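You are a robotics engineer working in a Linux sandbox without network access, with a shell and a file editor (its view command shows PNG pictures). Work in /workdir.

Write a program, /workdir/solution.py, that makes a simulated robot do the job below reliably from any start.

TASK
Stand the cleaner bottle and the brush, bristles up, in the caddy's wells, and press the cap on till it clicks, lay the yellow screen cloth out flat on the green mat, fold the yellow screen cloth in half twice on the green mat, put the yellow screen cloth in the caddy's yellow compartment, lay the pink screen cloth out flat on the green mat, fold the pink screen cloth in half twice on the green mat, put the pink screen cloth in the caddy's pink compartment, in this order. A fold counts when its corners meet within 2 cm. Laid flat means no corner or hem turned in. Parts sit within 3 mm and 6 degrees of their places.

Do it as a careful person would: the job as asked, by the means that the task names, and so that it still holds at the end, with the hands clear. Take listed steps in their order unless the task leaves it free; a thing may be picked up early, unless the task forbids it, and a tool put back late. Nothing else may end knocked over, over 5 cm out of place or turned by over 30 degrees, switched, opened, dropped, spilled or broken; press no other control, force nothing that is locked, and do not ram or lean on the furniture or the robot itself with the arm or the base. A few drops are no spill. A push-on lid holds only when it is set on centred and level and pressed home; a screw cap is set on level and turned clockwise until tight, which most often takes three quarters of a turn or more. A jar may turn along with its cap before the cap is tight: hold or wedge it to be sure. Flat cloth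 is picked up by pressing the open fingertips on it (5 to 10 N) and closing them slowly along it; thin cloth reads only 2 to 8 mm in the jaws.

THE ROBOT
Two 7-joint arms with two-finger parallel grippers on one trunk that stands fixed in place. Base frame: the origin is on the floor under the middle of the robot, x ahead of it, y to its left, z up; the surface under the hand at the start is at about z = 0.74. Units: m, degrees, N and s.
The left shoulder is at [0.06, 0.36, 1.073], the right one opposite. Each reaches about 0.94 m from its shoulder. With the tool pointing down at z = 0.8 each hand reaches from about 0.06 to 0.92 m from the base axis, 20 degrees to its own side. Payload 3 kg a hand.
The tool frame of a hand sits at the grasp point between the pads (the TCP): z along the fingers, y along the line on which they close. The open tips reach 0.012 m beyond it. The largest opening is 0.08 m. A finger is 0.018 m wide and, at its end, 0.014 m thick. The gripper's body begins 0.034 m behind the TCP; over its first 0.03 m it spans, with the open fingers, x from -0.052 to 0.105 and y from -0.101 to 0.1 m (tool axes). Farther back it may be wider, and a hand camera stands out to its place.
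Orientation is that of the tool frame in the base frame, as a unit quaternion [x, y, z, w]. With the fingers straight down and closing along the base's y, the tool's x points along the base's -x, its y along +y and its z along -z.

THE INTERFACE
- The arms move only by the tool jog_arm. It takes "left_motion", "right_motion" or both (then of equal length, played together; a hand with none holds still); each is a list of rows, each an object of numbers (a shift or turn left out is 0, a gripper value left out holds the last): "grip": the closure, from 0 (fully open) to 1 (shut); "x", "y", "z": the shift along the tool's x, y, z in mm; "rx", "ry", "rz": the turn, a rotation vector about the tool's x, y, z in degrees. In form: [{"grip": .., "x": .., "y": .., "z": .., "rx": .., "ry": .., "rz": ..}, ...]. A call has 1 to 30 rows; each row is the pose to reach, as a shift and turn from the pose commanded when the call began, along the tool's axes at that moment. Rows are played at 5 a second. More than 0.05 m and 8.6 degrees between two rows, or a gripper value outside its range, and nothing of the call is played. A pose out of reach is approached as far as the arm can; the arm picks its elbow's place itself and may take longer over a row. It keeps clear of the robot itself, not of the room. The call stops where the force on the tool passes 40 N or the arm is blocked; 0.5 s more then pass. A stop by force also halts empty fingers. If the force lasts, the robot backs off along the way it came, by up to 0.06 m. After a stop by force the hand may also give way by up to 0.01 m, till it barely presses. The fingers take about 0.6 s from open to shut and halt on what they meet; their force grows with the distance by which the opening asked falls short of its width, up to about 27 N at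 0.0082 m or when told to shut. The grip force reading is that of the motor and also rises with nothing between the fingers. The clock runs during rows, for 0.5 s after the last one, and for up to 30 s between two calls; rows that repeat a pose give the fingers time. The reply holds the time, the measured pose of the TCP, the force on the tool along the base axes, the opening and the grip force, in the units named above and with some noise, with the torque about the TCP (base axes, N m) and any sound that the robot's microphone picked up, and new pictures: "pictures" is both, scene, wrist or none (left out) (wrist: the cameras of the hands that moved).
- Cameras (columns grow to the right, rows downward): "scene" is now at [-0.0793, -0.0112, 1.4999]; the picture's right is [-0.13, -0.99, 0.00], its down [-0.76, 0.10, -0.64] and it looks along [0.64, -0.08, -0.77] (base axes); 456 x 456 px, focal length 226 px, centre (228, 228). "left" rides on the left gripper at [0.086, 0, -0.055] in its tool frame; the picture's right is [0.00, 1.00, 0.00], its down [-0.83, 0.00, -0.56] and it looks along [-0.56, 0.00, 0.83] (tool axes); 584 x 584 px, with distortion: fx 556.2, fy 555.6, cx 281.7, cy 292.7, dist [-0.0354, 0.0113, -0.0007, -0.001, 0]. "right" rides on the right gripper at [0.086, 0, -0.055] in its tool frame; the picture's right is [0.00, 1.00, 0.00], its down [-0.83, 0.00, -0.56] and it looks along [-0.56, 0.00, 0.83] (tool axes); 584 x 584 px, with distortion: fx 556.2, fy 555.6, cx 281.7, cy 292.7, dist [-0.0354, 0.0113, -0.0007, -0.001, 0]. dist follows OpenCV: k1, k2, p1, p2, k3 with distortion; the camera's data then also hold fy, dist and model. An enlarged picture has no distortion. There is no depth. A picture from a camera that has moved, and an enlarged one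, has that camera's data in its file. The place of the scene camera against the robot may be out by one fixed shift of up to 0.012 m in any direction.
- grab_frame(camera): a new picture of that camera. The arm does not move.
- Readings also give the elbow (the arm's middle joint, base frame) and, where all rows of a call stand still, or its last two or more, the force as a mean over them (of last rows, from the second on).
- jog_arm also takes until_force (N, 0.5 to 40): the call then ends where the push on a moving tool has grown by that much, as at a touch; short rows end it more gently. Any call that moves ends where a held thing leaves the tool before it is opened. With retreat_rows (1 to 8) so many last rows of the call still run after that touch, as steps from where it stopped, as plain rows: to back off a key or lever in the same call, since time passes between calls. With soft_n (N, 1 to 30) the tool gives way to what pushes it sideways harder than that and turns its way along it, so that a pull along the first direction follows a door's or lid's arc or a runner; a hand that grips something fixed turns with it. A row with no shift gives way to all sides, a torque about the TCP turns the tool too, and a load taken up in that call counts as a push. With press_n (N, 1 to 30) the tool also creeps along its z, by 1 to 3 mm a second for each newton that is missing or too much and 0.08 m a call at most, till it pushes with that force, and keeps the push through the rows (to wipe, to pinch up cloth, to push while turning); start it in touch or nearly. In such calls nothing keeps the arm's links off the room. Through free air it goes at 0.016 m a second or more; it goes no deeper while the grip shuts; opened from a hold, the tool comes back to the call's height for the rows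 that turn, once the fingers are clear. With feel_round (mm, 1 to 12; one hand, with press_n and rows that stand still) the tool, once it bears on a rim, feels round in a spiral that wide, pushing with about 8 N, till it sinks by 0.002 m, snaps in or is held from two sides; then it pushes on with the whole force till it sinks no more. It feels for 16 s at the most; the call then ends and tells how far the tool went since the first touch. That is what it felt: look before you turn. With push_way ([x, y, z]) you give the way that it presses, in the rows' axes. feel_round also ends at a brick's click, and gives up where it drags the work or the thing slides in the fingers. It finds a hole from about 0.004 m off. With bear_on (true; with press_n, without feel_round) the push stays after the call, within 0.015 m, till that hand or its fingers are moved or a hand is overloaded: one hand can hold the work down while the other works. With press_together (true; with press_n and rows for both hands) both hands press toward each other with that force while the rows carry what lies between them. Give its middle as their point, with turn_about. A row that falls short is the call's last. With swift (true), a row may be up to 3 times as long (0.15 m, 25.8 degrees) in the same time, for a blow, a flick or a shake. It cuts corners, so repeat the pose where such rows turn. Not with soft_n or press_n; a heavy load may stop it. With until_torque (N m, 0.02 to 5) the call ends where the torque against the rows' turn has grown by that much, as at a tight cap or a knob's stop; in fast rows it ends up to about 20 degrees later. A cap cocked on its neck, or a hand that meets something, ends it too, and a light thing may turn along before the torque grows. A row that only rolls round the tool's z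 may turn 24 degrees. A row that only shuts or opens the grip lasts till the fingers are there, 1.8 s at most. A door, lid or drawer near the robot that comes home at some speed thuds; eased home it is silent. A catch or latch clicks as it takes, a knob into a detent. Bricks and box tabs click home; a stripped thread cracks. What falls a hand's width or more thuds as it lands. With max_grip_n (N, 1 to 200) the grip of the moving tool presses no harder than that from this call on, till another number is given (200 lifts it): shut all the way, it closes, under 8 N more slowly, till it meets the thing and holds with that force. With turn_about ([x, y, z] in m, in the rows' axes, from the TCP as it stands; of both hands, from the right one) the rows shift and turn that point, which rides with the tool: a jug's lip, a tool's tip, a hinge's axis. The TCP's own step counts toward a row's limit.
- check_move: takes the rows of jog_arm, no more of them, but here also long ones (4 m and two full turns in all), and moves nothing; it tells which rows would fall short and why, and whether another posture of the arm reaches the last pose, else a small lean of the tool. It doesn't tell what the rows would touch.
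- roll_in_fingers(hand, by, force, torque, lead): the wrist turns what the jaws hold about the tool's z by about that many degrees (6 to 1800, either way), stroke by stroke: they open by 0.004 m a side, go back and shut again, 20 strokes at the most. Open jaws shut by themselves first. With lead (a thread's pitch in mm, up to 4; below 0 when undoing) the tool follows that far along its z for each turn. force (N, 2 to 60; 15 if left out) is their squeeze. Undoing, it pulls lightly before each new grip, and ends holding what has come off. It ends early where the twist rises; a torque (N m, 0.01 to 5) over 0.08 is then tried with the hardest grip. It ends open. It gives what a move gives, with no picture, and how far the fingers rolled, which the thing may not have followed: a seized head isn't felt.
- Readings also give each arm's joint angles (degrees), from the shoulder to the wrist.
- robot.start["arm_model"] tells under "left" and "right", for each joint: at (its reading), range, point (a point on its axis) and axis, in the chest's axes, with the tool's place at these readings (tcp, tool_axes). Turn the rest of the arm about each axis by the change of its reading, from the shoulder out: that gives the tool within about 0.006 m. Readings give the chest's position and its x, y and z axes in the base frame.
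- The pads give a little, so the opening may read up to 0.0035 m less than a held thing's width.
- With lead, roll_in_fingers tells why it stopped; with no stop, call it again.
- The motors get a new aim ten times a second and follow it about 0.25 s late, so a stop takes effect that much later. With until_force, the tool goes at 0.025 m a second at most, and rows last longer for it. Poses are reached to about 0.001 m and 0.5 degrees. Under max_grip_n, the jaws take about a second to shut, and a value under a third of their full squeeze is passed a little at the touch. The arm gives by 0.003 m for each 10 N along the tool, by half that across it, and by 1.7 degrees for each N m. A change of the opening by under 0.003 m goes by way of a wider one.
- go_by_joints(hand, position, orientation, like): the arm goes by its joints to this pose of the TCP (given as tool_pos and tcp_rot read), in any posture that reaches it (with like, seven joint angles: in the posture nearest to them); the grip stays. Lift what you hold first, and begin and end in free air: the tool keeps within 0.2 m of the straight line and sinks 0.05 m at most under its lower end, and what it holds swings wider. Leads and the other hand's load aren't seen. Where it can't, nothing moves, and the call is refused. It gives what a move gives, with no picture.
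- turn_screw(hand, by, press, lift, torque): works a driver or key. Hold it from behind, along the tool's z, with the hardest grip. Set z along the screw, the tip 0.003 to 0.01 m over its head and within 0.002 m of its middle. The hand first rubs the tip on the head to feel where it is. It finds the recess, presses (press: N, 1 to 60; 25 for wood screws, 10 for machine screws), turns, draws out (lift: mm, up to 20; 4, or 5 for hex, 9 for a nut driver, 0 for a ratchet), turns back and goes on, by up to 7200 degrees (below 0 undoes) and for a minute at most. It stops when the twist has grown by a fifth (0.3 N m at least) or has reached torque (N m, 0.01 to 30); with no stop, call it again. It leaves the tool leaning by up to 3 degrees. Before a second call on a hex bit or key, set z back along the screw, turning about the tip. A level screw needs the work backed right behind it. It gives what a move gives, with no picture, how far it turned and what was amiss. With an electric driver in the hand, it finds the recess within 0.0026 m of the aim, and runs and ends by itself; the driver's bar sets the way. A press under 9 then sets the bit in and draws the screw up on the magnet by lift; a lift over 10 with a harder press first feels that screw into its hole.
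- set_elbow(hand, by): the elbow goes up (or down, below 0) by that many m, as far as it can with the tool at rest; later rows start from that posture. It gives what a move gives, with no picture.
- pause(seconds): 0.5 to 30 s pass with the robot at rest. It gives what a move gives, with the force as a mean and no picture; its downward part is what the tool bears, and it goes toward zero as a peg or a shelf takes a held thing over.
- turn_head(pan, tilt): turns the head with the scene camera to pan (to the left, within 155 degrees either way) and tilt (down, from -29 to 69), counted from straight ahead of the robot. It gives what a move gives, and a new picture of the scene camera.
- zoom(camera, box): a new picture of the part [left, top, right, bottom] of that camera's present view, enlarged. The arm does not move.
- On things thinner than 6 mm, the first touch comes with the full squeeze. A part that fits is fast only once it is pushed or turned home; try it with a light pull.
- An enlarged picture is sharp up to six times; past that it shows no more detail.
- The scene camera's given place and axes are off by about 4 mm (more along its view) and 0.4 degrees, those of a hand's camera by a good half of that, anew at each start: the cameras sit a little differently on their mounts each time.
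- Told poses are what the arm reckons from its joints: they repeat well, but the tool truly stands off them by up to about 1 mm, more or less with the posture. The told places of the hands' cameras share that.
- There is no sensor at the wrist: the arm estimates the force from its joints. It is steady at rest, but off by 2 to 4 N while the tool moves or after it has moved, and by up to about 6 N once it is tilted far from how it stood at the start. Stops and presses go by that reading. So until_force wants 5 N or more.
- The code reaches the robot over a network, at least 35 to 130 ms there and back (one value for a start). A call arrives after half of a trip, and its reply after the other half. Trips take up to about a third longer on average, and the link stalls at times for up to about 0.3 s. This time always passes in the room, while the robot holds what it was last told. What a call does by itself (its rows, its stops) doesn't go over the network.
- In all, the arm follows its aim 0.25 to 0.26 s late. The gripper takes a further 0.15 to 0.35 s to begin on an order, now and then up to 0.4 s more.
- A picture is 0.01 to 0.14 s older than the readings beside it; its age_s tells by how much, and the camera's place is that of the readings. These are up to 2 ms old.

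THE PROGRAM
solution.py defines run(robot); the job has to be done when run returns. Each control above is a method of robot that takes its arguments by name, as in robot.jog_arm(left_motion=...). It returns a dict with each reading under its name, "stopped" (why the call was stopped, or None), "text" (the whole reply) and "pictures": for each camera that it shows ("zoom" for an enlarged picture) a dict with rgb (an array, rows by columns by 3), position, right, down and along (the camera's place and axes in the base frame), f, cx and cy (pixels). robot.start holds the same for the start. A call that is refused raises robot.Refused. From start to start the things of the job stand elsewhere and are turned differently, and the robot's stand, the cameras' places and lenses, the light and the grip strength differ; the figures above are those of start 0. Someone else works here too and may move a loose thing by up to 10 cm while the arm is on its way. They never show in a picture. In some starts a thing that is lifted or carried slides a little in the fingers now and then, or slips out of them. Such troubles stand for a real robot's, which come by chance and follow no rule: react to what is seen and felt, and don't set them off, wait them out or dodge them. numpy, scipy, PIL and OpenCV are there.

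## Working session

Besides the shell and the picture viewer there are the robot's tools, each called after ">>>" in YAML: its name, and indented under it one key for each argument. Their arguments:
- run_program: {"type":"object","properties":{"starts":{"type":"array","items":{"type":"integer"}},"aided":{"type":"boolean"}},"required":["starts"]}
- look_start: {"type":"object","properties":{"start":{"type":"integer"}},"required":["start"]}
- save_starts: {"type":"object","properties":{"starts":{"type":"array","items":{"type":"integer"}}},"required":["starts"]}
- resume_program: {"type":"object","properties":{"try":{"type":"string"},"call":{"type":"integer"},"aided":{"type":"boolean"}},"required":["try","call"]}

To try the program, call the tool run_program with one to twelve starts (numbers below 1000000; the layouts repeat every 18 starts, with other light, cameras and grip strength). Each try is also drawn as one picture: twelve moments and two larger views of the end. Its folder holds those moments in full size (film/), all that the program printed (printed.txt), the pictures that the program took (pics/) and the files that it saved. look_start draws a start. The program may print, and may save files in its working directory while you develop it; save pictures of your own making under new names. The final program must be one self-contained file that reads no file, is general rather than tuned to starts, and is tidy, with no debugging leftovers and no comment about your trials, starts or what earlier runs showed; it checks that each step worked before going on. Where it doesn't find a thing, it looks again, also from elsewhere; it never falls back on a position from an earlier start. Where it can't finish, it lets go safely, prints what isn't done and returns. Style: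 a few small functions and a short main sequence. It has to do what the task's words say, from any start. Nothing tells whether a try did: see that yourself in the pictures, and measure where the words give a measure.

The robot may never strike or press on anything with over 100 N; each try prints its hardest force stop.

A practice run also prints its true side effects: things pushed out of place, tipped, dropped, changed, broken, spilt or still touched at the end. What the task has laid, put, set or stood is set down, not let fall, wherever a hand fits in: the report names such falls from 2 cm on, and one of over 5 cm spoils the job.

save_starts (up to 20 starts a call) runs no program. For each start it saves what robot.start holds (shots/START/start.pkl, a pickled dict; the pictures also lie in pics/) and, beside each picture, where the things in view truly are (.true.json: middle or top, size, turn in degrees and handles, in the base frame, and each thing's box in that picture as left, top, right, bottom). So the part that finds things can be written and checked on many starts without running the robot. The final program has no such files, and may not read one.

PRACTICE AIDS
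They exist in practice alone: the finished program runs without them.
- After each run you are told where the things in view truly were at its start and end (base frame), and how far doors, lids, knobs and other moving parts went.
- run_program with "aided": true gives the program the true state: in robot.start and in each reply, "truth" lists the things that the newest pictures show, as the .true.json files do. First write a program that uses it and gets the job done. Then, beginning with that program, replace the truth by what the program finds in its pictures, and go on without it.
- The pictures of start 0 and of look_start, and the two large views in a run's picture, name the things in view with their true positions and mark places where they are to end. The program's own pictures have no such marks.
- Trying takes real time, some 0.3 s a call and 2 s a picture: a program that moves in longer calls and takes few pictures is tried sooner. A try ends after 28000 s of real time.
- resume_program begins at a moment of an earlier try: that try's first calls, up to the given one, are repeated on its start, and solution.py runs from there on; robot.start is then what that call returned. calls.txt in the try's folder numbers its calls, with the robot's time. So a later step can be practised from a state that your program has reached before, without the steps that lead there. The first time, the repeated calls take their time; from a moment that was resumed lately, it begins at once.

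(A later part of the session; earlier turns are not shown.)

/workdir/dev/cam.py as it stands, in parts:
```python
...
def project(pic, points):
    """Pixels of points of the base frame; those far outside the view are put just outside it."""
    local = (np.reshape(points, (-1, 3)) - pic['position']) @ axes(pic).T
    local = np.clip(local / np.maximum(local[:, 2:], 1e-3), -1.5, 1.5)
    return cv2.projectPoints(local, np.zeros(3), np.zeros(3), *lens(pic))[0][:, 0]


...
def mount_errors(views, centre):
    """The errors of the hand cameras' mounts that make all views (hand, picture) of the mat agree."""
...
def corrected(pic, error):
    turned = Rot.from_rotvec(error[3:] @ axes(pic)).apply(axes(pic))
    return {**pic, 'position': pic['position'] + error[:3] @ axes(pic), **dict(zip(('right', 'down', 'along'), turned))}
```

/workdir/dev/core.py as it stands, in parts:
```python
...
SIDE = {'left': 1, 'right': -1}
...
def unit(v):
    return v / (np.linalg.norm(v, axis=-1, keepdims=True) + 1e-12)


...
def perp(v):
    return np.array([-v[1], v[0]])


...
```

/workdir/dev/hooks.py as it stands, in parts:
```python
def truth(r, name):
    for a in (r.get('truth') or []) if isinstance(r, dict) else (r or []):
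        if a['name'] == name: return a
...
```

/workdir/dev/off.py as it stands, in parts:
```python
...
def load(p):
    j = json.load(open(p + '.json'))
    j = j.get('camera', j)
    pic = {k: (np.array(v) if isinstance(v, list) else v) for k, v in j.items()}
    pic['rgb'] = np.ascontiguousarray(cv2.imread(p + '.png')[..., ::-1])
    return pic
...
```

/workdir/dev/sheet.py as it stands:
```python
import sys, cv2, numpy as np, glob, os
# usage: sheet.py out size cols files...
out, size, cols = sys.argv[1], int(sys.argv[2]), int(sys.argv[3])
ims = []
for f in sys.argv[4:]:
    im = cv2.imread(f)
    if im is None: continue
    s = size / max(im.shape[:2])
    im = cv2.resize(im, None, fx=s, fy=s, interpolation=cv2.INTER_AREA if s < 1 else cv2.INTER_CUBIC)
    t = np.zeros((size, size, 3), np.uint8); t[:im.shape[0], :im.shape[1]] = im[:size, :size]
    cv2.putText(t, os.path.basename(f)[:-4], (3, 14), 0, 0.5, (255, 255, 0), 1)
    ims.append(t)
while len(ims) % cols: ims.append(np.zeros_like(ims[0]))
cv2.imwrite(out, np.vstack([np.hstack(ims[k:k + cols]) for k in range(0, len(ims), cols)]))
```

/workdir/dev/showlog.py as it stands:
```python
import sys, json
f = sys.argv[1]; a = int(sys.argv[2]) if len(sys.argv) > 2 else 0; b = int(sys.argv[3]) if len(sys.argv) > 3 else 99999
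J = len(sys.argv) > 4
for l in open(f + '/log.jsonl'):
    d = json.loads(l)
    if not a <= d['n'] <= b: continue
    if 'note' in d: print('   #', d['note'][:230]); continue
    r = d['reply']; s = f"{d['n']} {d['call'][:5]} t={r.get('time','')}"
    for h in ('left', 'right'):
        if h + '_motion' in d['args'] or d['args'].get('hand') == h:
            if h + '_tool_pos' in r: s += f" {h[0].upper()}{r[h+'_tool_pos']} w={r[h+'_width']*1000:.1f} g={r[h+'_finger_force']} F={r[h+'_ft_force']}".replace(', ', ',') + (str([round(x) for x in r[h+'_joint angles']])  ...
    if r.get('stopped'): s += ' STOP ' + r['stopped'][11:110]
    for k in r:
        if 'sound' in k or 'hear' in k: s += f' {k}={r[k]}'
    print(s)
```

View /workdir/view/a.png

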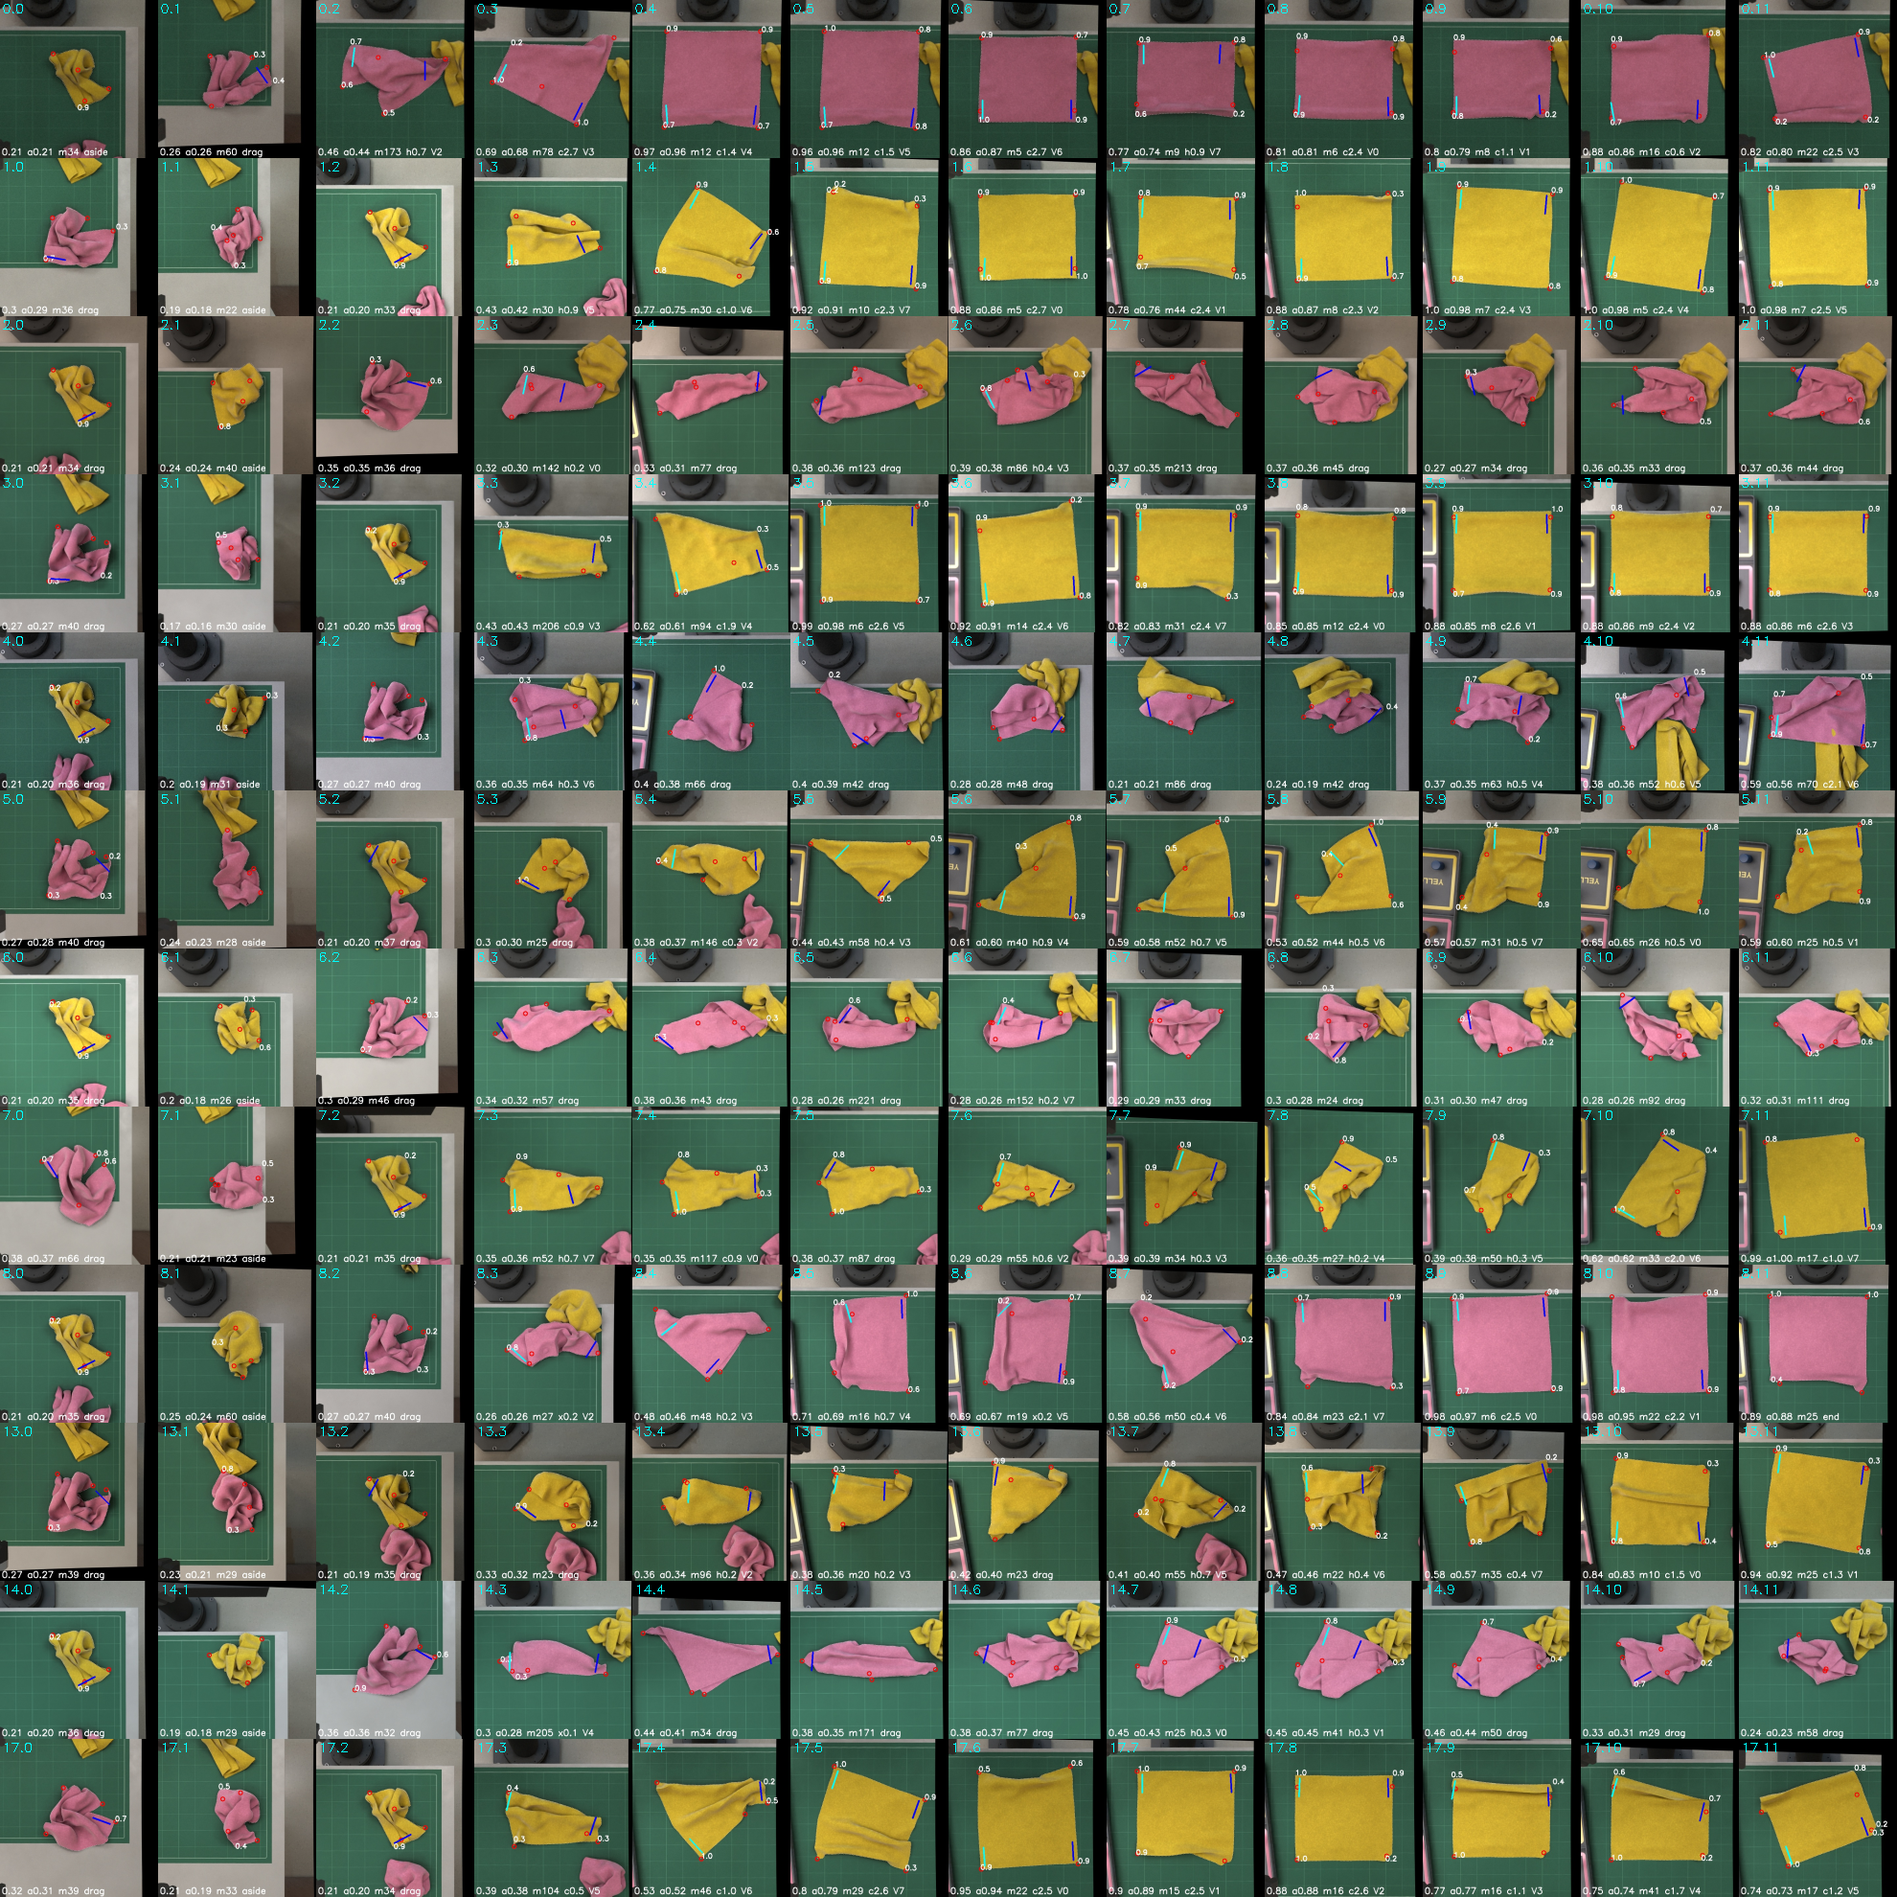

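```bash
cd /workdir; cat > dev/an1.py <<'E'
import json,sys,re,ast,numpy as np
run=sys.argv[1]
for s in sys.argv[2:]:
    L=[json.loads(l) for l in open(f'runs/{run}_start{s}/log.jsonl')]
    act=None;down=None;prev=None
    for e in L:
        if 'note' in e:
            t=e['note']
            if t.startswith('act'): act=t
            if t.startswith('down'):
                down=[ast.literal_eval(x) for x in re.findall(r'\[[^\]]*\]',t)]; dn=e['n']; dact=act
            if t.startswith('seen'):
                m=re.match(r'seen (\d+) (\w+) (\S*) a(\S+) m(\d+) (\[\[.*\]\]) ',t)
                if not m: continue
                K=np.array(ast.literal_eval(m[6]))
                if down and ' c' in dact and float(m[3])>0.7:
                    a=np.array(down[2]); out=[]
                    for h in (0,1):
                        p=np.array(down[h]); d=(K[:,:2]-p); lat=np.abs(d[:,0]*a[1]-d[:,1]*a[0]); idx=np.argsort(lat)[:2]
                        al=d[idx]@a; f=idx[np.argmax(al)]
                        out.append(f'front {al.max()*1000:4.0f} len {np.ptp(al)*1000:3.0f} z{(K[f,2]-.741)*1000:2.0f}')
                    print(s,dact[4:],'n',dn,'prev',prev,'->',m[3],'way',a[0],'|',' | '.join(out))
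                down=None; prev=m[3]
        elif e['reply'].get('stopped') and '40' in str(e['reply']['stopped'])+e['reply']['text'][:200] and 'until_force' not in e['args']:
            r=e['reply']; print('   STOP',s,e['n'],act,r['stopped'],np.round(r['left_tool_pos'],3),np.round(r['right_tool_pos'],3),r['left_ft_force'],r['right_ft_force'])
E
python3 dev/an1.py 024 0 1 2 3 4 5 6 7 8 13 14 17 | sort -k4,4 -s | cut -c1-220
```

```text
1 6 c2.7 V0 n 66 prev 0.88 -> 0.78 way 1.0 | front   31 len 216 z12 | front   -8 len 181 z 0
3 8 c2.4 V0 n 89 prev 0.85 -> 0.88 way 1.0 | front   86 len 221 z 0 | front   87 len 222 z 0
8 9 c2.5 V0 n 106 prev 0.98 -> 0.98 way -1.0 | front  103 len 294 z 0 | front   97 len 292 z 4
13 10 c1.5 V0 n 109 prev 0.84 -> 0.94 way 1.0 | front   84 len 242 z 0 | front   78 len 290 z 3
17 6 c2.5 V0 n 66 prev 0.95 -> 0.9 way 1.0 | front   45 len 273 z 0 | front   22 len 250 z 0
0 9 c1.1 V1 n 98 prev 0.8 -> 0.88 way 1.0 | front   81 len 246 z 0 | front   85 len 218 z 0
1 7 c2.4 V1 n 77 prev 0.78 -> 0.88 way -1.0 | front   36 len 260 z 0 | front   -6 len 224 z 2
3 9 c2.6 V1 n 100 prev 0.88 -> 0.88 way -1.0 | front   86 len 220 z 0 | front   87 len 221 z 0
8 10 c2.2 V1 n 117 prev 0.98 -> 0.89 way 1.0 | front   72 len 291 z 0 | front   44 len 265 z 0
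17 7 c2.5 V1 n 77 prev 0.9 -> 0.88 way -1.0 | front   -5 len 210 z 0 | front   -6 len 220 z 0
0 10 c0.6 V2 n 109 prev 0.88 -> 0.82 way 1.0 | front   84 len 252 z 0 | front   87 len 187 z 0
1 8 c2.3 V2 n 88 prev 0.88 -> 1.0 way 1.0 | front   85 len 287 z 0 | front   64 len 287 z 0
3 10 c2.4 V2 n 111 prev 0.88 -> 0.88 way 1.0 | front   88 len 224 z 0 | front   88 len 221 z 0
17 8 c2.6 V2 n 88 prev 0.88 -> 0.77 way -1.0 | front   -3 len 169 z 0 | front   21 len 205 z10
0 3 c2.7 V3 n 34 prev 0.69 -> 0.97 way 1.0 | front   68 len 293 z 0 | front   65 len 291 z 0
0 11 c2.5 V3 n 120 prev 0.82 -> 0.96 way -1.0 | front  105 len 275 z 0 | front   68 len 254 z 0
3 11 c2.6 V3 n 122 prev 0.88 -> 0.87 way -1.0 | front   87 len 222 z 0 | front   87 len 221 z 0
17 9 c1.1 V3 n 104 prev 0.77 -> 0.75 way -1.0 | front   -5 len 132 z 0 | front   71 len 222 z 5
0 4 c1.4 V4 n 45 prev 0.97 -> 0.96 way 1.0 | front   66 len 293 z 0 | front   65 len 292 z 0
1 10 c2.4 V4 n 112 prev 1.0 -> 1.0 way 1.0 | front   64 len 295 z 0 | front   67 len 293 z 0
3 4 c1.9 V4 n 44 prev 0.62 -> 0.99 way 1.0 | front   64 len 290 z 0 | front   63 len 292 z 0
3 12 c2.6 V4 n 133 prev 0.87 -> 0.87 way 1.0 | front   74 len 223 z 0 | front   86 len 220 z 0
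17 10 c1.7 V4 n 115 prev 0.75 -> 0.74 way -1.0 | front   52 len 107 z 0 | front   -3 len 163 z 3
0 5 c1.5 V5 n 56 prev 0.96 -> 0.86 way 1.0 | front   -5 len 223 z 0 | front   -3 len 222 z 0
1 11 c2.5 V5 n 123 prev 1.0 -> 0.86 way -1.0 | front   -5 len 227 z 0 | front   -6 len 226 z 2
3 5 c2.6 V5 n 55 prev 0.99 -> 0.92 way -1.0 | front   84 len 292 z 0 | front   -5 len 226 z 1
17 11 c1.2 V5 n 126 prev 0.74 -> 0.91 way 1.0 | front   83 len 271 z 0 | front   -4 len 224 z 0
0 6 c2.7 V6 n 67 prev 0.86 -> 0.77 way 1.0 | front   -3 len 189 z 0 | front   -3 len 186 z 0
1 4 c1.0 V6 n 43 prev 0.77 -> 0.92 way -1.0 | front   45 len 252 z 0 | front   86 len 274 z 0
3 6 c2.4 V6 n 66 prev 0.92 -> 0.82 way 1.0 | front   65 len 252 z 0 | front    1 len 193 z 0
7 10 c2.0 V6 n 102 prev 0.62 -> 0.99 way -1.0 | front   85 len 272 z 0 | front   77 len 273 z 0
8 7 c0.4 V6 n 78 prev 0.58 -> 0.84 way 1.0 | front   64 len 271 z 0 | front   60 len 263 z 0
17 4 c1.0 V6 n 43 prev 0.53 -> 0.8 way 1.0 | front  101 len 217 z 0 | front   65 len 281 z 0
1 5 c2.3 V7 n 55 prev 0.92 -> 0.88 way 1.0 | front   -2 len 224 z 0 | front    1 len 224 z 0
3 7 c2.4 V7 n 78 prev 0.82 -> 0.85 way -1.0 | front   76 len 220 z 0 | front   85 len 224 z 0
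7 11 c1.0 V7 n 114 prev 0.99 -> 0.88 way 1.0 | front   21 len 228 z 0 | front   -1 len 228 z 6
8 8 c2.1 V7 n 95 prev 0.84 -> 0.98 way -1.0 | front   93 len 293 z 0 | front   77 len 288 z 4
13 9 c0.4 V7 n 98 prev 0.58 -> 0.84 way -1.0 | front   12 len 216 z10 | front   51 len 256 z 0
17 5 c2.6 V7 n 55 prev 0.8 -> 0.95 way -1.0 | front  104 len 296 z 1 | front   87 len 294 z 0
   STOP 1 94 act 8 c2.3 V2 stopped in row 4 (left hand): the force on the tool passed its limit at 40 N (the readings are from after the stop); the commanded pose is now the measured one [0.387 0.265 0.754] [ 0.45  -0.24
   STOP 2 99 act 10 drag stopped in row 8 (left hand): the force on the tool passed its limit at 40 N (the readings are from after the stop); the commanded pose is now the measured one [0.538 0.092 0.752] [ 0.45  -0.334 
   STOP 2 107 act 11 drag stopped in row 7 (left hand): the force on the tool passed its limit at 40 N (the readings are from after the stop); the commanded pose is now the measured one [0.442 0.152 0.752] [ 0.45  -0.334
   STOP 2 127 act 13 drag stopped in row 7 (left hand): the force on the tool passed its limit at 40 N (the readings are from after the stop); the commanded pose is now the measured one [0.555 0.041 0.752] [ 0.45  -0.334
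   STOP 3 7 act 0 drag stopped in row 7 (left hand): the force on the tool passed its limit at 40 N (the readings are from after the stop); the commanded pose is now the measured one [0.794 0.312 0.752] [ 0.45  -0.272  1
   STOP 3 33 act 3 c0.9 V3 stopped in row 8 (right hand): the force on the tool passed its limit at 40 N (the readings are from after the stop); the commanded pose is now the measured one [0.427 0.224 0.755] [ 0.427 -0.0
   STOP 4 17 act 2 drag stopped in row 10 (left hand): the force on the tool passed its limit at 40 N (the readings are from after the stop); the commanded pose is now the measured one [0.796 0.268 0.752] [ 0.451 -0.31  
   STOP 4 129 act 12 x0.2 V7 stopped in row 8 (right hand): the force on the tool passed its limit at 40 N (the readings are from after the stop); the commanded pose is now the measured one [0.422 0.218 0.752] [ 0.431 -0
   STOP 6 62 act 6 h0.2 V7 stopped in row 3 (right hand): the force on the tool passed its limit at 40 N (the readings are from after the stop); the commanded pose is now the measured one [0.503 0.051 0.757] [ 0.503 -0.0
   STOP 8 27 act 3 x0.2 V2 stopped in row 10 (left hand): the force on the tool passed its limit at 40 N (the readings are from after the stop); the commanded pose is now the measured one [0.535 0.376 0.752] [0.563 0.168
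   STOP 8 34 act 3 x0.2 V2 stopped in row 8 (left hand): the force on the tool passed its limit at 40 N (the readings are from after the stop); the commanded pose is now the measured one [0.49  0.225 0.752] [ 0.491 -0.12
   STOP 14 48 act 5 drag stopped in row 10 (left hand): the force on the tool passed its limit at 40 N (the readings are from after the stop); the commanded pose is now the measured one [0.46  0.015 0.752] [ 0.45  -0.282
```

```bash
cd /workdir; ls runs/024_start3/pics | tr '\n' ' ' | cut -c1-1800; python3 dev/showlog.py runs/024_start3 124 135 | cut -c1-260; python3 dev/showlog.py runs/024_start3 37 46 | cut -c1-260
```

```text
000_left.json 000_left.png 000_right.json 000_right.png 000_scene.json 000_scene.png 001_left.json 001_left.png 001_right.json 001_right.png 002_left.json 002_left.png 002_right.json 002_right.png 004_left.json 004_left.png 004_right.json 004_right.png 005_left.json 005_left.png 005_right.json 005_right.png 017_left.json 017_left.png 017_right.json 017_right.png 018_left.json 018_left.png 018_right.json 018_right.png 031_left.json 031_left.png 031_right.json 031_right.png 032_left.json 032_left.png 032_right.json 032_right.png 047_left.json 047_left.png 047_right.json 047_right.png 049_left.json 049_left.png 049_right.json 049_right.png 058_left.json 058_left.png 058_right.json 058_right.png 060_left.json 060_left.png 060_right.json 060_right.png 064_left.json 064_left.png 064_right.json 064_right.png 073_left.json 073_left.png 073_right.json 073_right.png 074_left.json 074_left.png 074_right.json 074_right.png 078_left.json 078_left.png 078_right.json 078_right.png 087_left.json 087_left.png 087_right.json 087_right.png 088_left.json 088_left.png 088_right.json 088_right.png 092_left.json 092_left.png 092_right.json 092_right.png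 100_left.json 100_left.png 100_right.json 100_right.png 103_left.json 103_left.png 103_right.json 103_right.png 106_left.json 106_left.png 106_right.json 106_right.png 115_left.json 115_left.png 115_right.json 115_right.png 116_left.json 116_left.png 116_right.json 116_right.png 119_left.json 119_left.png 119_right.json 119_right.png 128_left.json 128_left.png 128_right.json 128_right.png 129_left.json 129_left.png 129_right.json 129_right.png 132_left.json 132_left.png 132_right.json 132_right.png 141_left.json 141_left.png 141_right.json 141_right.png 142_left.json 142_left.png 142_right.json 142_right.png 145_left.json 145_left.png 145_righ
124 jog_a t=299.1 L[0.4022,0.2083,0.8308] w=79.6 g=0.0 F=[-0.1,-0.2,0.1] R[0.4016,-0.0682,0.8302] w=80.0 g=0.0 F=[-1.6,-0.1,0.9]
125 jog_a t=302.2 L[0.5277,0.0113,1.1691] w=79.6 g=0.2 F=[0.8,0.4,-0.1] R[0.4495,-0.2712,1.031] w=80.0 g=0.1 F=[-1.4,-1.2,-1.4]
   # seen 12 yellow 0.87 a0.86 m10 [[0.586, -0.078, 0.741], [0.365, -0.076, 0.741], [0.365, 0.217, 0.741], [0.587, 0.218, 0.741]] [0.296999990940094, 0.2460000067949295, 0.2980000078678131, 0.25] 302
   # variant 4
   # act 12 c2.6 V4
126 jog_a t=305.4 L[0.5684,0.2057,0.8215] w=55.6 g=0.1 F=[0.1,0.3,0.6] R[0.5691,-0.0715,0.8235] w=56.0 g=0.1 F=[0.4,-0.2,0.1]
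127 jog_a t=307.0 L[0.5674,0.2074,0.7611] w=55.6 g=0.1 F=[1.0,0.3,1.0] R[0.5672,-0.0689,0.7607] w=56.0 g=0.0 F=[-1.1,-0.6,2.1]
128 jog_a t=310.6 L[0.5405,0.2073,0.7543] w=8.8 g=2.6 F=[2.2,-0.2,6.0] R[0.5398,-0.0679,0.755] w=6.8 g=4.1 F=[3.0,0.5,6.2]
129 jog_a t=311.7 L[0.5385,0.2072,0.779] w=2.6 g=25.1 F=[0.0,-0.6,0.2] R[0.5397,-0.0683,0.7784] w=2.5 g=25.1 F=[-1.1,-0.5,-1.8]
130 jog_a t=314.7 L[0.3053,0.2088,1.0403] w=2.6 g=25.4 F=[0.0,-0.1,0.5] R[0.3042,-0.0683,1.0403] w=2.5 g=24.9 F=[1.1,0.6,0.2]
131 jog_a t=315.8 L[0.3059,0.2116,1.0403] w=2.6 g=24.8 F=[-0.5,-3.1,1.2] R[0.3043,-0.0701,1.0409] w=2.5 g=25.0 F=[-0.2,2.9,-0.3] STOP row 3 (left hand): the force on the tool changed by as much as was asked; the commanded pose now li
   # gap 0.276 0.282 run 0.3 0.0026 0.0025
132 jog_a t=319.7 L[0.6042,0.2101,0.77] w=2.6 g=25.1 F=[-0.5,-1.6,0.5] R[0.6045,-0.0703,0.7693] w=2.6 g=24.8 F=[-1.8,0.9,0.9]
133 jog_a t=321.2 L[0.6086,0.209,0.7555] w=2.6 g=24.7 F=[0.2,-0.9,1.3] R[0.6085,-0.0679,0.7554] w=2.5 g=25.7 F=[-1.3,0.3,2.8]
   # down [0.609, 0.209] [0.608, -0.068] [1.0, 0.0]
134 jog_a t=325.4 L[0.6582,0.2085,0.7541] w=79.7 g=0.4 F=[-1.5,-0.7,6.7] R[0.6575,-0.0675,0.755] w=79.8 g=0.1 F=[-2.1,1.2,4.5]
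135 jog_a t=326.5 L[0.6579,0.2089,0.8309] w=79.6 g=0.0 F=[0.5,-1.4,1.2] R[0.6585,-0.0685,0.83] w=80.0 g=0.1 F=[-0.2,-1.0,-0.4]
37 jog_a t=90.2 L[0.5203,0.2566,0.8224] w=56.0 g=0.1 F=[0.4,-0.4,1.2] R[0.5899,0.0112,0.8232] w=56.0 g=0.0 F=[0.7,-0.5,0.7]
38 jog_a t=91.9 L[0.5212,0.2596,0.7603] w=56.0 g=0.1 F=[1.1,0.6,0.8] R[0.5884,0.0121,0.7601] w=56.0 g=0.1 F=[0.6,-1.4,0.2]
39 jog_a t=95.5 L[0.4958,0.2519,0.754] w=2.9 g=15.8 F=[1.2,2.2,7.9] R[0.563,0.006,0.7542] w=6.4 g=3.4 F=[1.4,0.3,6.5]
40 jog_a t=96.7 L[0.4937,0.2512,0.7791] w=2.7 g=15.7 F=[-0.3,0.1,0.8] R[0.5619,0.0059,0.78] w=2.6 g=25.5 F=[1.1,0.1,-1.2]
41 jog_a t=99.6 L[0.3053,0.2028,1.0409] w=2.7 g=15.5 F=[1.6,-0.6,0.3] R[0.3053,-0.0536,1.0404] w=2.6 g=24.7 F=[-0.2,1.8,0.2]
42 jog_a t=101.0 L[0.3058,0.2116,1.0404] w=2.7 g=16.2 F=[0.2,-4.0,-0.2] R[0.3049,-0.0626,1.0405] w=2.6 g=24.7 F=[-0.2,2.0,1.6] STOP row 4 (right hand): the force on the tool changed by as much as was asked; the commanded pose now l
   # gap 0.255 0.274 run 0.3 0.0027 0.0026
43 jog_a t=105.0 L[0.606,0.208,0.7718] w=2.7 g=15.8 F=[-1.0,0.7,0.4] R[0.6051,-0.0599,0.7698] w=2.6 g=25.1 F=[-3.0,0.6,1.7]
44 jog_a t=106.3 L[0.6077,0.2077,0.7547] w=2.7 g=15.4 F=[0.6,-1.9,1.4] R[0.6076,-0.0595,0.7546] w=2.6 g=24.7 F=[0.9,0.6,3.0]
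   # down [0.608, 0.208] [0.608, -0.06] [1.0, 0.0]
45 jog_a t=113.7 L[0.6575,0.209,0.7536] w=80.0 g=0.8 F=[-1.7,-0.1,5.5] R[0.657,-0.0603,0.7538] w=80.0 g=0.1 F=[-2.0,-0.6,4.1]
46 jog_a t=114.6 L[0.6572,0.2087,0.8307] w=79.7 g=0.0 F=[1.3,0.1,0.0] R[0.6568,-0.0602,0.8304] w=80.0 g=0.0 F=[-0.2,-0.4,-0.1]
```

```bash
cd /workdir; ls runs/024_start3/pics/*left.png | tail -8; cat runs/024_start3/pics/058_left.json | head -40 | tr -d '\n '; echo; grep -n "" runs/024_start3/calls.txt | sed -n '40,48p' | cut -c1-200
```

```text
runs/024_start3/pics/142_left.png
runs/024_start3/pics/145_left.png
runs/024_start3/pics/153_left.png
runs/024_start3/pics/155_left.png
runs/024_start3/pics/158_left.png
runs/024_start3/pics/166_left.png
runs/024_start3/pics/167_left.png
runs/024_start3/pics/170_left.png
{"position":[0.5921,0.2938,0.8246],"right":[0.9656,-0.0013,0.2601],"down":[-0.1474,-0.8266,0.5433],"along":[0.2142,-0.5629,-0.7984],"f":556.2,"cx":281.7,"cy":292.7,"fy":555.6,"dist":[-0.0354,0.0113,-0.0007,-0.001,0],"model":"radial","age_s":0.092}
40:40 96.7 s jog_arm
41:41 99.6 s jog_arm
42:42 101.0 s jog_arm
43:43 105.0 s jog_arm
44:44 106.3 s jog_arm
45:45 113.7 s jog_arm
46:46 114.6 s jog_arm
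47:47 117.3 s jog_arm
48:48 119.9 s jog_arm
```

```bash
cd /workdir; P=runs/024_start3/pics; python3 dev/sheet.py view/a.png 400 4 $P/058_left.png $P/060_left.png $P/058_right.png $P/060_right.png $P/166_left.png $P/167_left.png $P/166_right.png $P/167_right.png  $P/153_left.png $P/155_left.png $P/153_right.png $P/155_right.png
```

```text
(no output)
```

View /workdir/view/a.png

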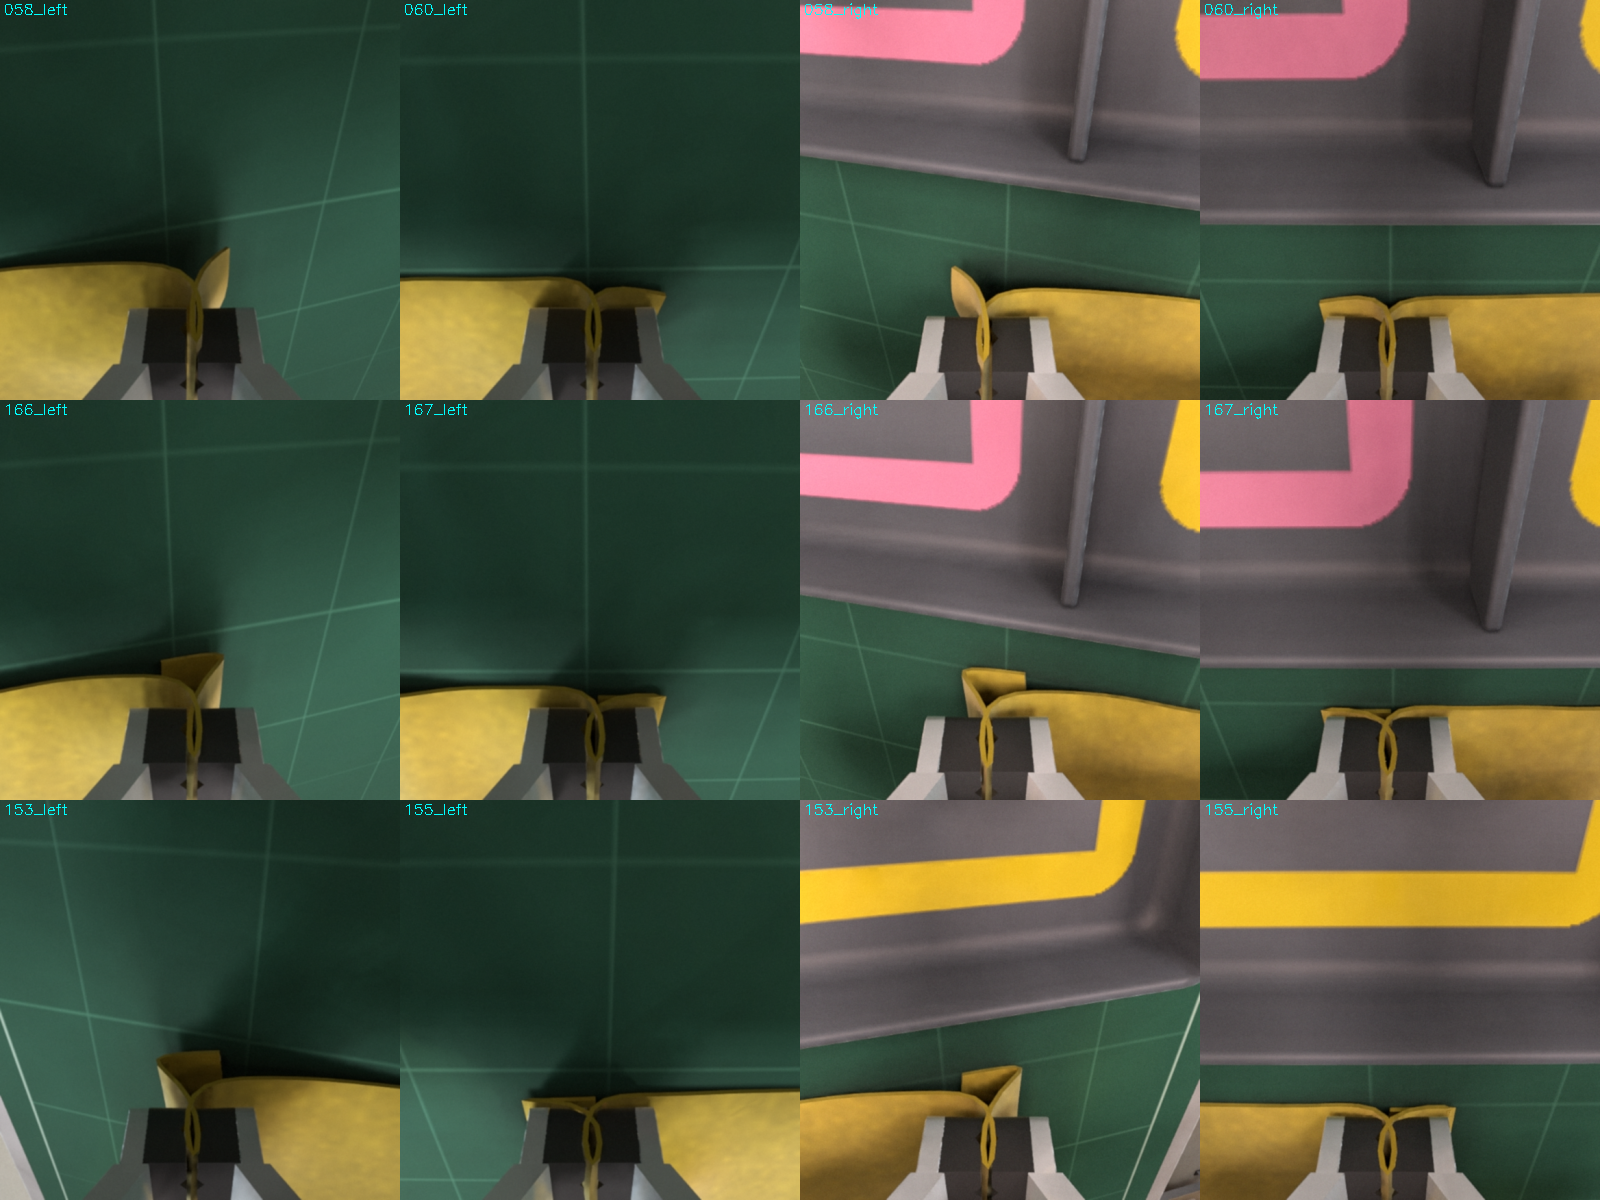

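```bash
cd /workdir
ls runs/020_start4 runs/020_start4/pics; cat dev/e9.py dev/off.py; P=runs/020_start4/pics; python3 dev/sheet.py view/a.png 584 3 $P/000_scene.png $P/005_right.png $P/006_right.png $P/007_right.png $P/009_right.png runs/020_start15/pics/005_right.png
```

```text
runs/020_start4:
calls.txt
film
film.png
log.jsonl
pics
printed.txt
solution.py
truth.json

runs/020_start4/pics:
000_left.json
000_left.png
000_right.json
000_right.png
000_scene.json
000_scene.png
001_left.json
001_left.png
001_right.json
001_right.png
002_left.json
002_left.png
002_right.json
002_right.png
004_left.json
004_left.png
004_right.json
004_right.png
005_left.json
005_left.png
005_right.json
005_right.png
005_scene.json
005_scene.png
006_right.json
006_right.png
007_right.json
007_right.png
009_right.json
009_right.png
def run(robot):
    robot = Logged(robot)
    arms = Arms(robot)
    mx, my = truth(robot.start, 'green mat')['top'][:2]
    c = np.array([mx - 0.06, my + 0.17])
    for th, h, pitch in ((50, 0.30, 0), (0, 0.47, -8), (-50, 0.30, 0)):
        arms.move({k: [top_pose(c, th - 90 * SIDE[k], h, pitch)] for k in SIDE}, opening=0.08, pictures='wrist')
    cad = np.array(truth(robot.start, 'cleaning caddy')['centre'][:2])
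    arms.move({'left': [top_pose((mx - 0.1, my + 0.43), -90, 0.5, -30)], 'right': [top_pose(cad, 90, 0.5, -30)]}, pictures='both')
    arms.move({'right': [top_pose(cad + (0, -0.09), 90, 0.26, -30)]}, pictures='wrist')
    arms.move({'right': [top_pose(cad + (-0.05, -0.02), 0, 0.30, 0)]}, pictures='wrist')
    arms.move({'right': [(cad[0] - 0.09, cad[1] + 0.0, 0.90, 90, 15)]}, pictures='wrist')
    json_dump = _json.dump(robot.start['truth'], open('truth.json', 'w'))
import json, sys, glob, os
from itertools import combinations
exec(open('/workdir/dev/core.py').read()); DEBUG = True
exec(open('/workdir/dev/cam.py').read())
def load(p):
    j = json.load(open(p + '.json'))
    j = j.get('camera', j)
    pic = {k: (np.array(v) if isinstance(v, list) else v) for k, v in j.items()}
    pic['rgb'] = np.ascontiguousarray(cv2.imread(p + '.png')[..., ::-1])
    return pic
exec(open('/workdir/dev/cloth.py').read())
def samples(run):
    for d in sorted(glob.glob(f'/workdir/runs/{run}_start*')):
        for l in open(d + '/log.jsonl'):
            j = json.loads(l)
            if j.get('note', '').startswith('seen'):
                w = j['note'].split(' ', 6); n = int(w[1])
                try: K = np.array(eval(w[6][:w[6].index(']]') + 2]))
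                except Exception: continue
                yield d.split('_start')[1] + '.' + str(n), w[2], np.load(f'{d}/ring{n}.npy'), K
```

View /workdir/view/a.png

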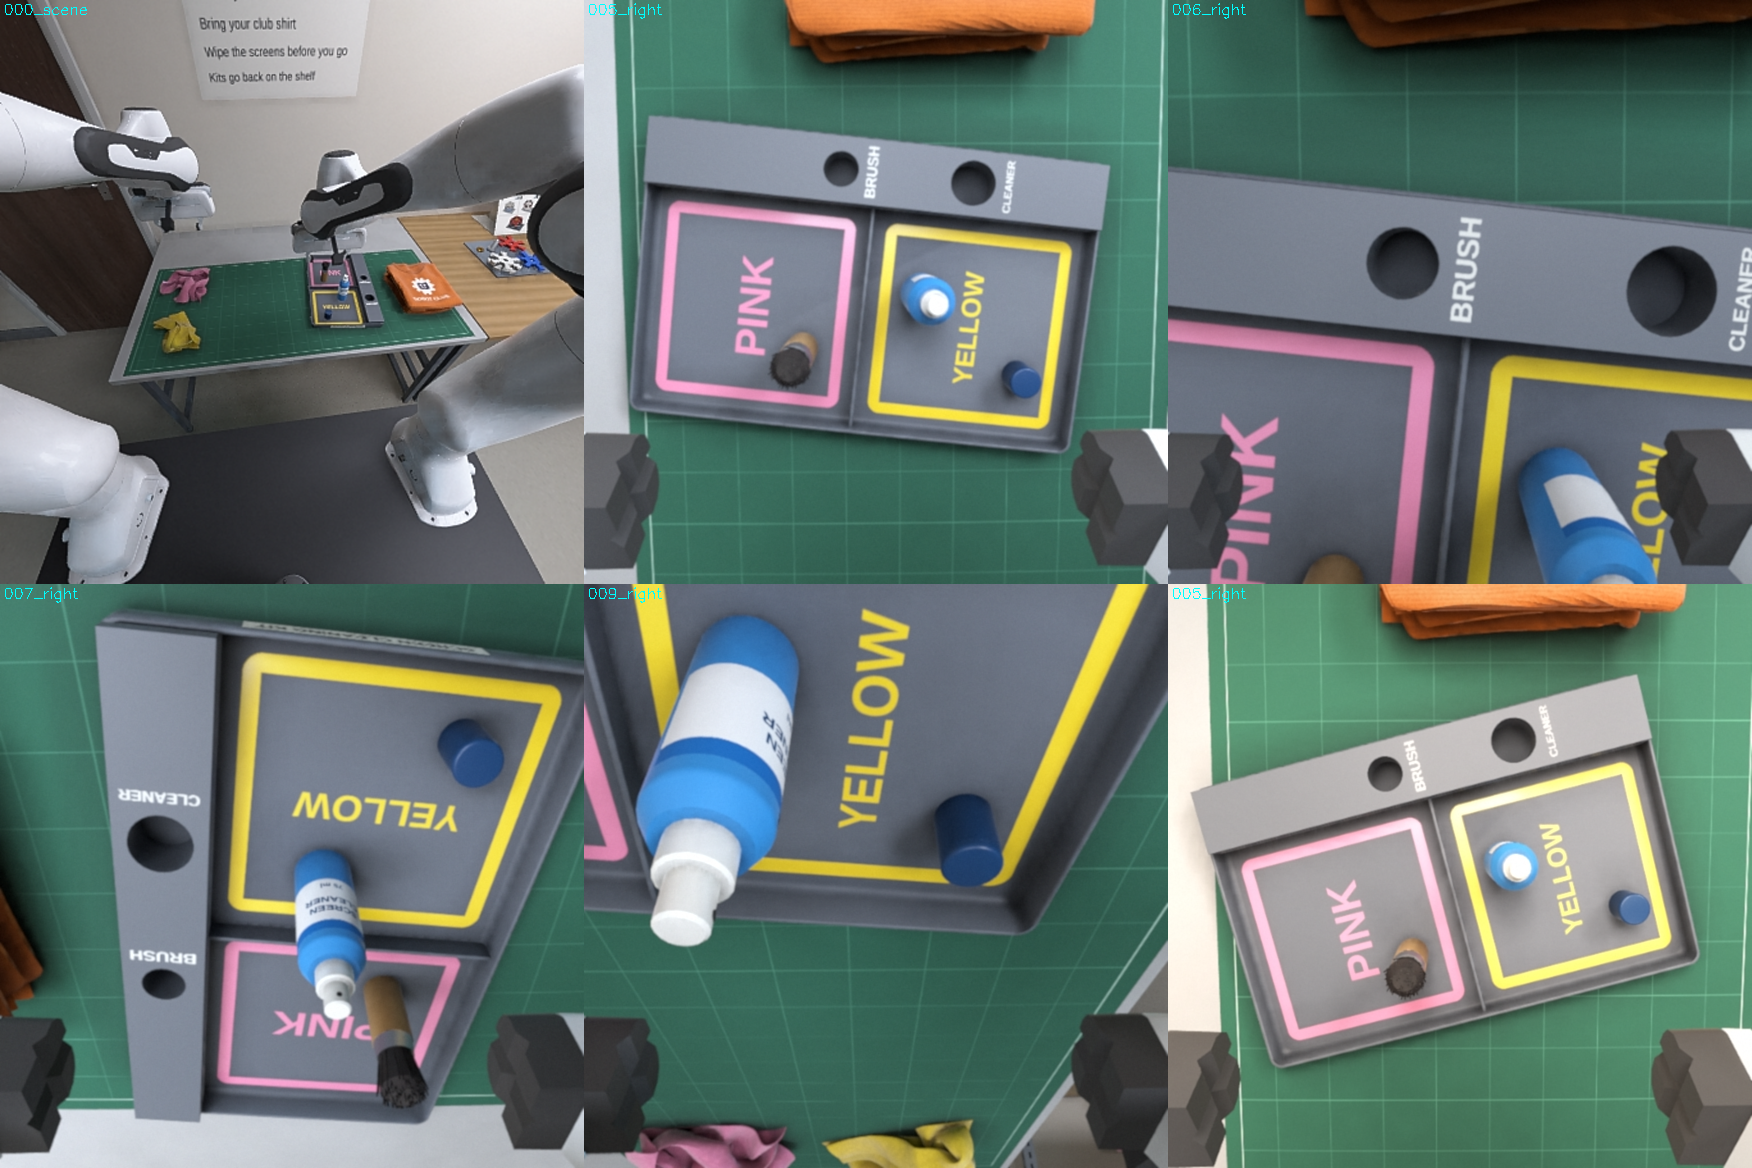

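```bash
cd /workdir; cat > dev/k0.py <<'E'
exec(open('/workdir/dev/off.py').read())
def calib(s):
    d=f'/workdir/runs/020_start{s}'
    T=json.load(open(d+'/truth.json')); T={t['name']:t for t in T}
    mx,my=T['green mat']['top'][:2]
    views=[(h,load(f'{d}/pics/{n}_{h}')) for n in ('001','002','004') for h in SIDE]
    E=mount_errors(views,np.array([mx-.06,my+.17]))
    return d,T,E
if __name__=='__main__':
    ims=[]
    for s in (4,15):
        d,T,E=calib(s)
        print({k:v for k,v in T.items() if k in('screen cleaner bottle','dusting brush','bottle cap','cleaning caddy')})
        for n,name in (('009','screen cleaner bottle'),('007','screen cleaner bottle'),('007','dusting brush'),('009','bottle cap')):
            pic=corrected(load(f'{d}/pics/{n}_right'),E['right']); c=np.array(T[name]['centre'][:2])
            v=unit(c-pic['position'][:2]); u=perp(v)
            a=np.arange(-.03,.03,.0002); z=np.arange(.15,-.03,-.0002)
            G=np.stack([c[0]+a[None]*u[0]+0*z[:,None],c[1]+a[None]*u[1]+0*z[:,None],.744+z[:,None]+0*a[None]],-1)
            px=project(pic,G).reshape(*G.shape[:2],2).astype(np.float32)
            im=np.ascontiguousarray(cv2.remap(pic['rgb'],px,None,cv2.INTER_LINEAR)[...,::-1])
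            for k in range(-2,15):
                y=int((.15-k*.01)/.0002); cv2.line(im,(0,y),(25,y),(0,0,255),1); cv2.putText(im,str(k*10),(26,y+4),0,.4,(0,0,255),1)
            for k in range(-2,3): cv2.line(im,(150+k*50,0),(150+k*50,900),(0,255,0),1) if k in(0,) else cv2.line(im,(150+k*50,0),(150+k*50,30),(0,255,0),1)
            ims.append(im)
    cv2.imwrite('/workdir/view/a.png',np.hstack(ims[:6]))
E
python3 dev/k0.py
```

```text
{'cleaning caddy': {'name': 'cleaning caddy', 'centre': [0.638, -0.298, 0.758], 'size': [0.255, 0.39, 0.036], 'yaw': -96.0, 'tilt': 0, 'foot_top_z': [0.74, 0.776]}, 'screen cleaner bottle': {'name': 'screen cleaner bottle', 'centre': [0.588, -0.292, 0.803], 'size': [0.036, 0.036, 0.118], 'yaw': -96.0, 'tilt': 0, 'foot_top_z': [0.744, 0.862]}, 'dusting brush': {'name': 'dusting brush', 'centre': [0.694, -0.244, 0.791], 'size': [0.029, 0.029, 0.094], 'yaw': -96.0, 'tilt': 0, 'foot_top_z': [0.744, 0.838]}, 'bottle cap': {'name': 'bottle cap', 'centre': [0.501, -0.217, 0.76], 'size': [0.027, 0.027, 0.033], 'yaw': 84.0, 'tilt': 0, 'foot_top_z': [0.744, 0.777]}}Traceback (most recent call last):
  File "/workdir/dev/k0.py", line 12, in <module>
    d,T,E=calib(s)
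          ~~~~~^^^
  File "/workdir/dev/k0.py", line 6, in calib
    views=[(h,load(f'{d}/pics/{n}_{h}')) for n in ('001','002','004') for h in SIDE]
              ~~~~^^^^^^^^^^^^^^^^^^^^^
  File "<string>", line 6, in load
FileNotFoundError: [Errno 2] No such file or directory: '/workdir/runs/020_start15/pics/002_left.json'
```

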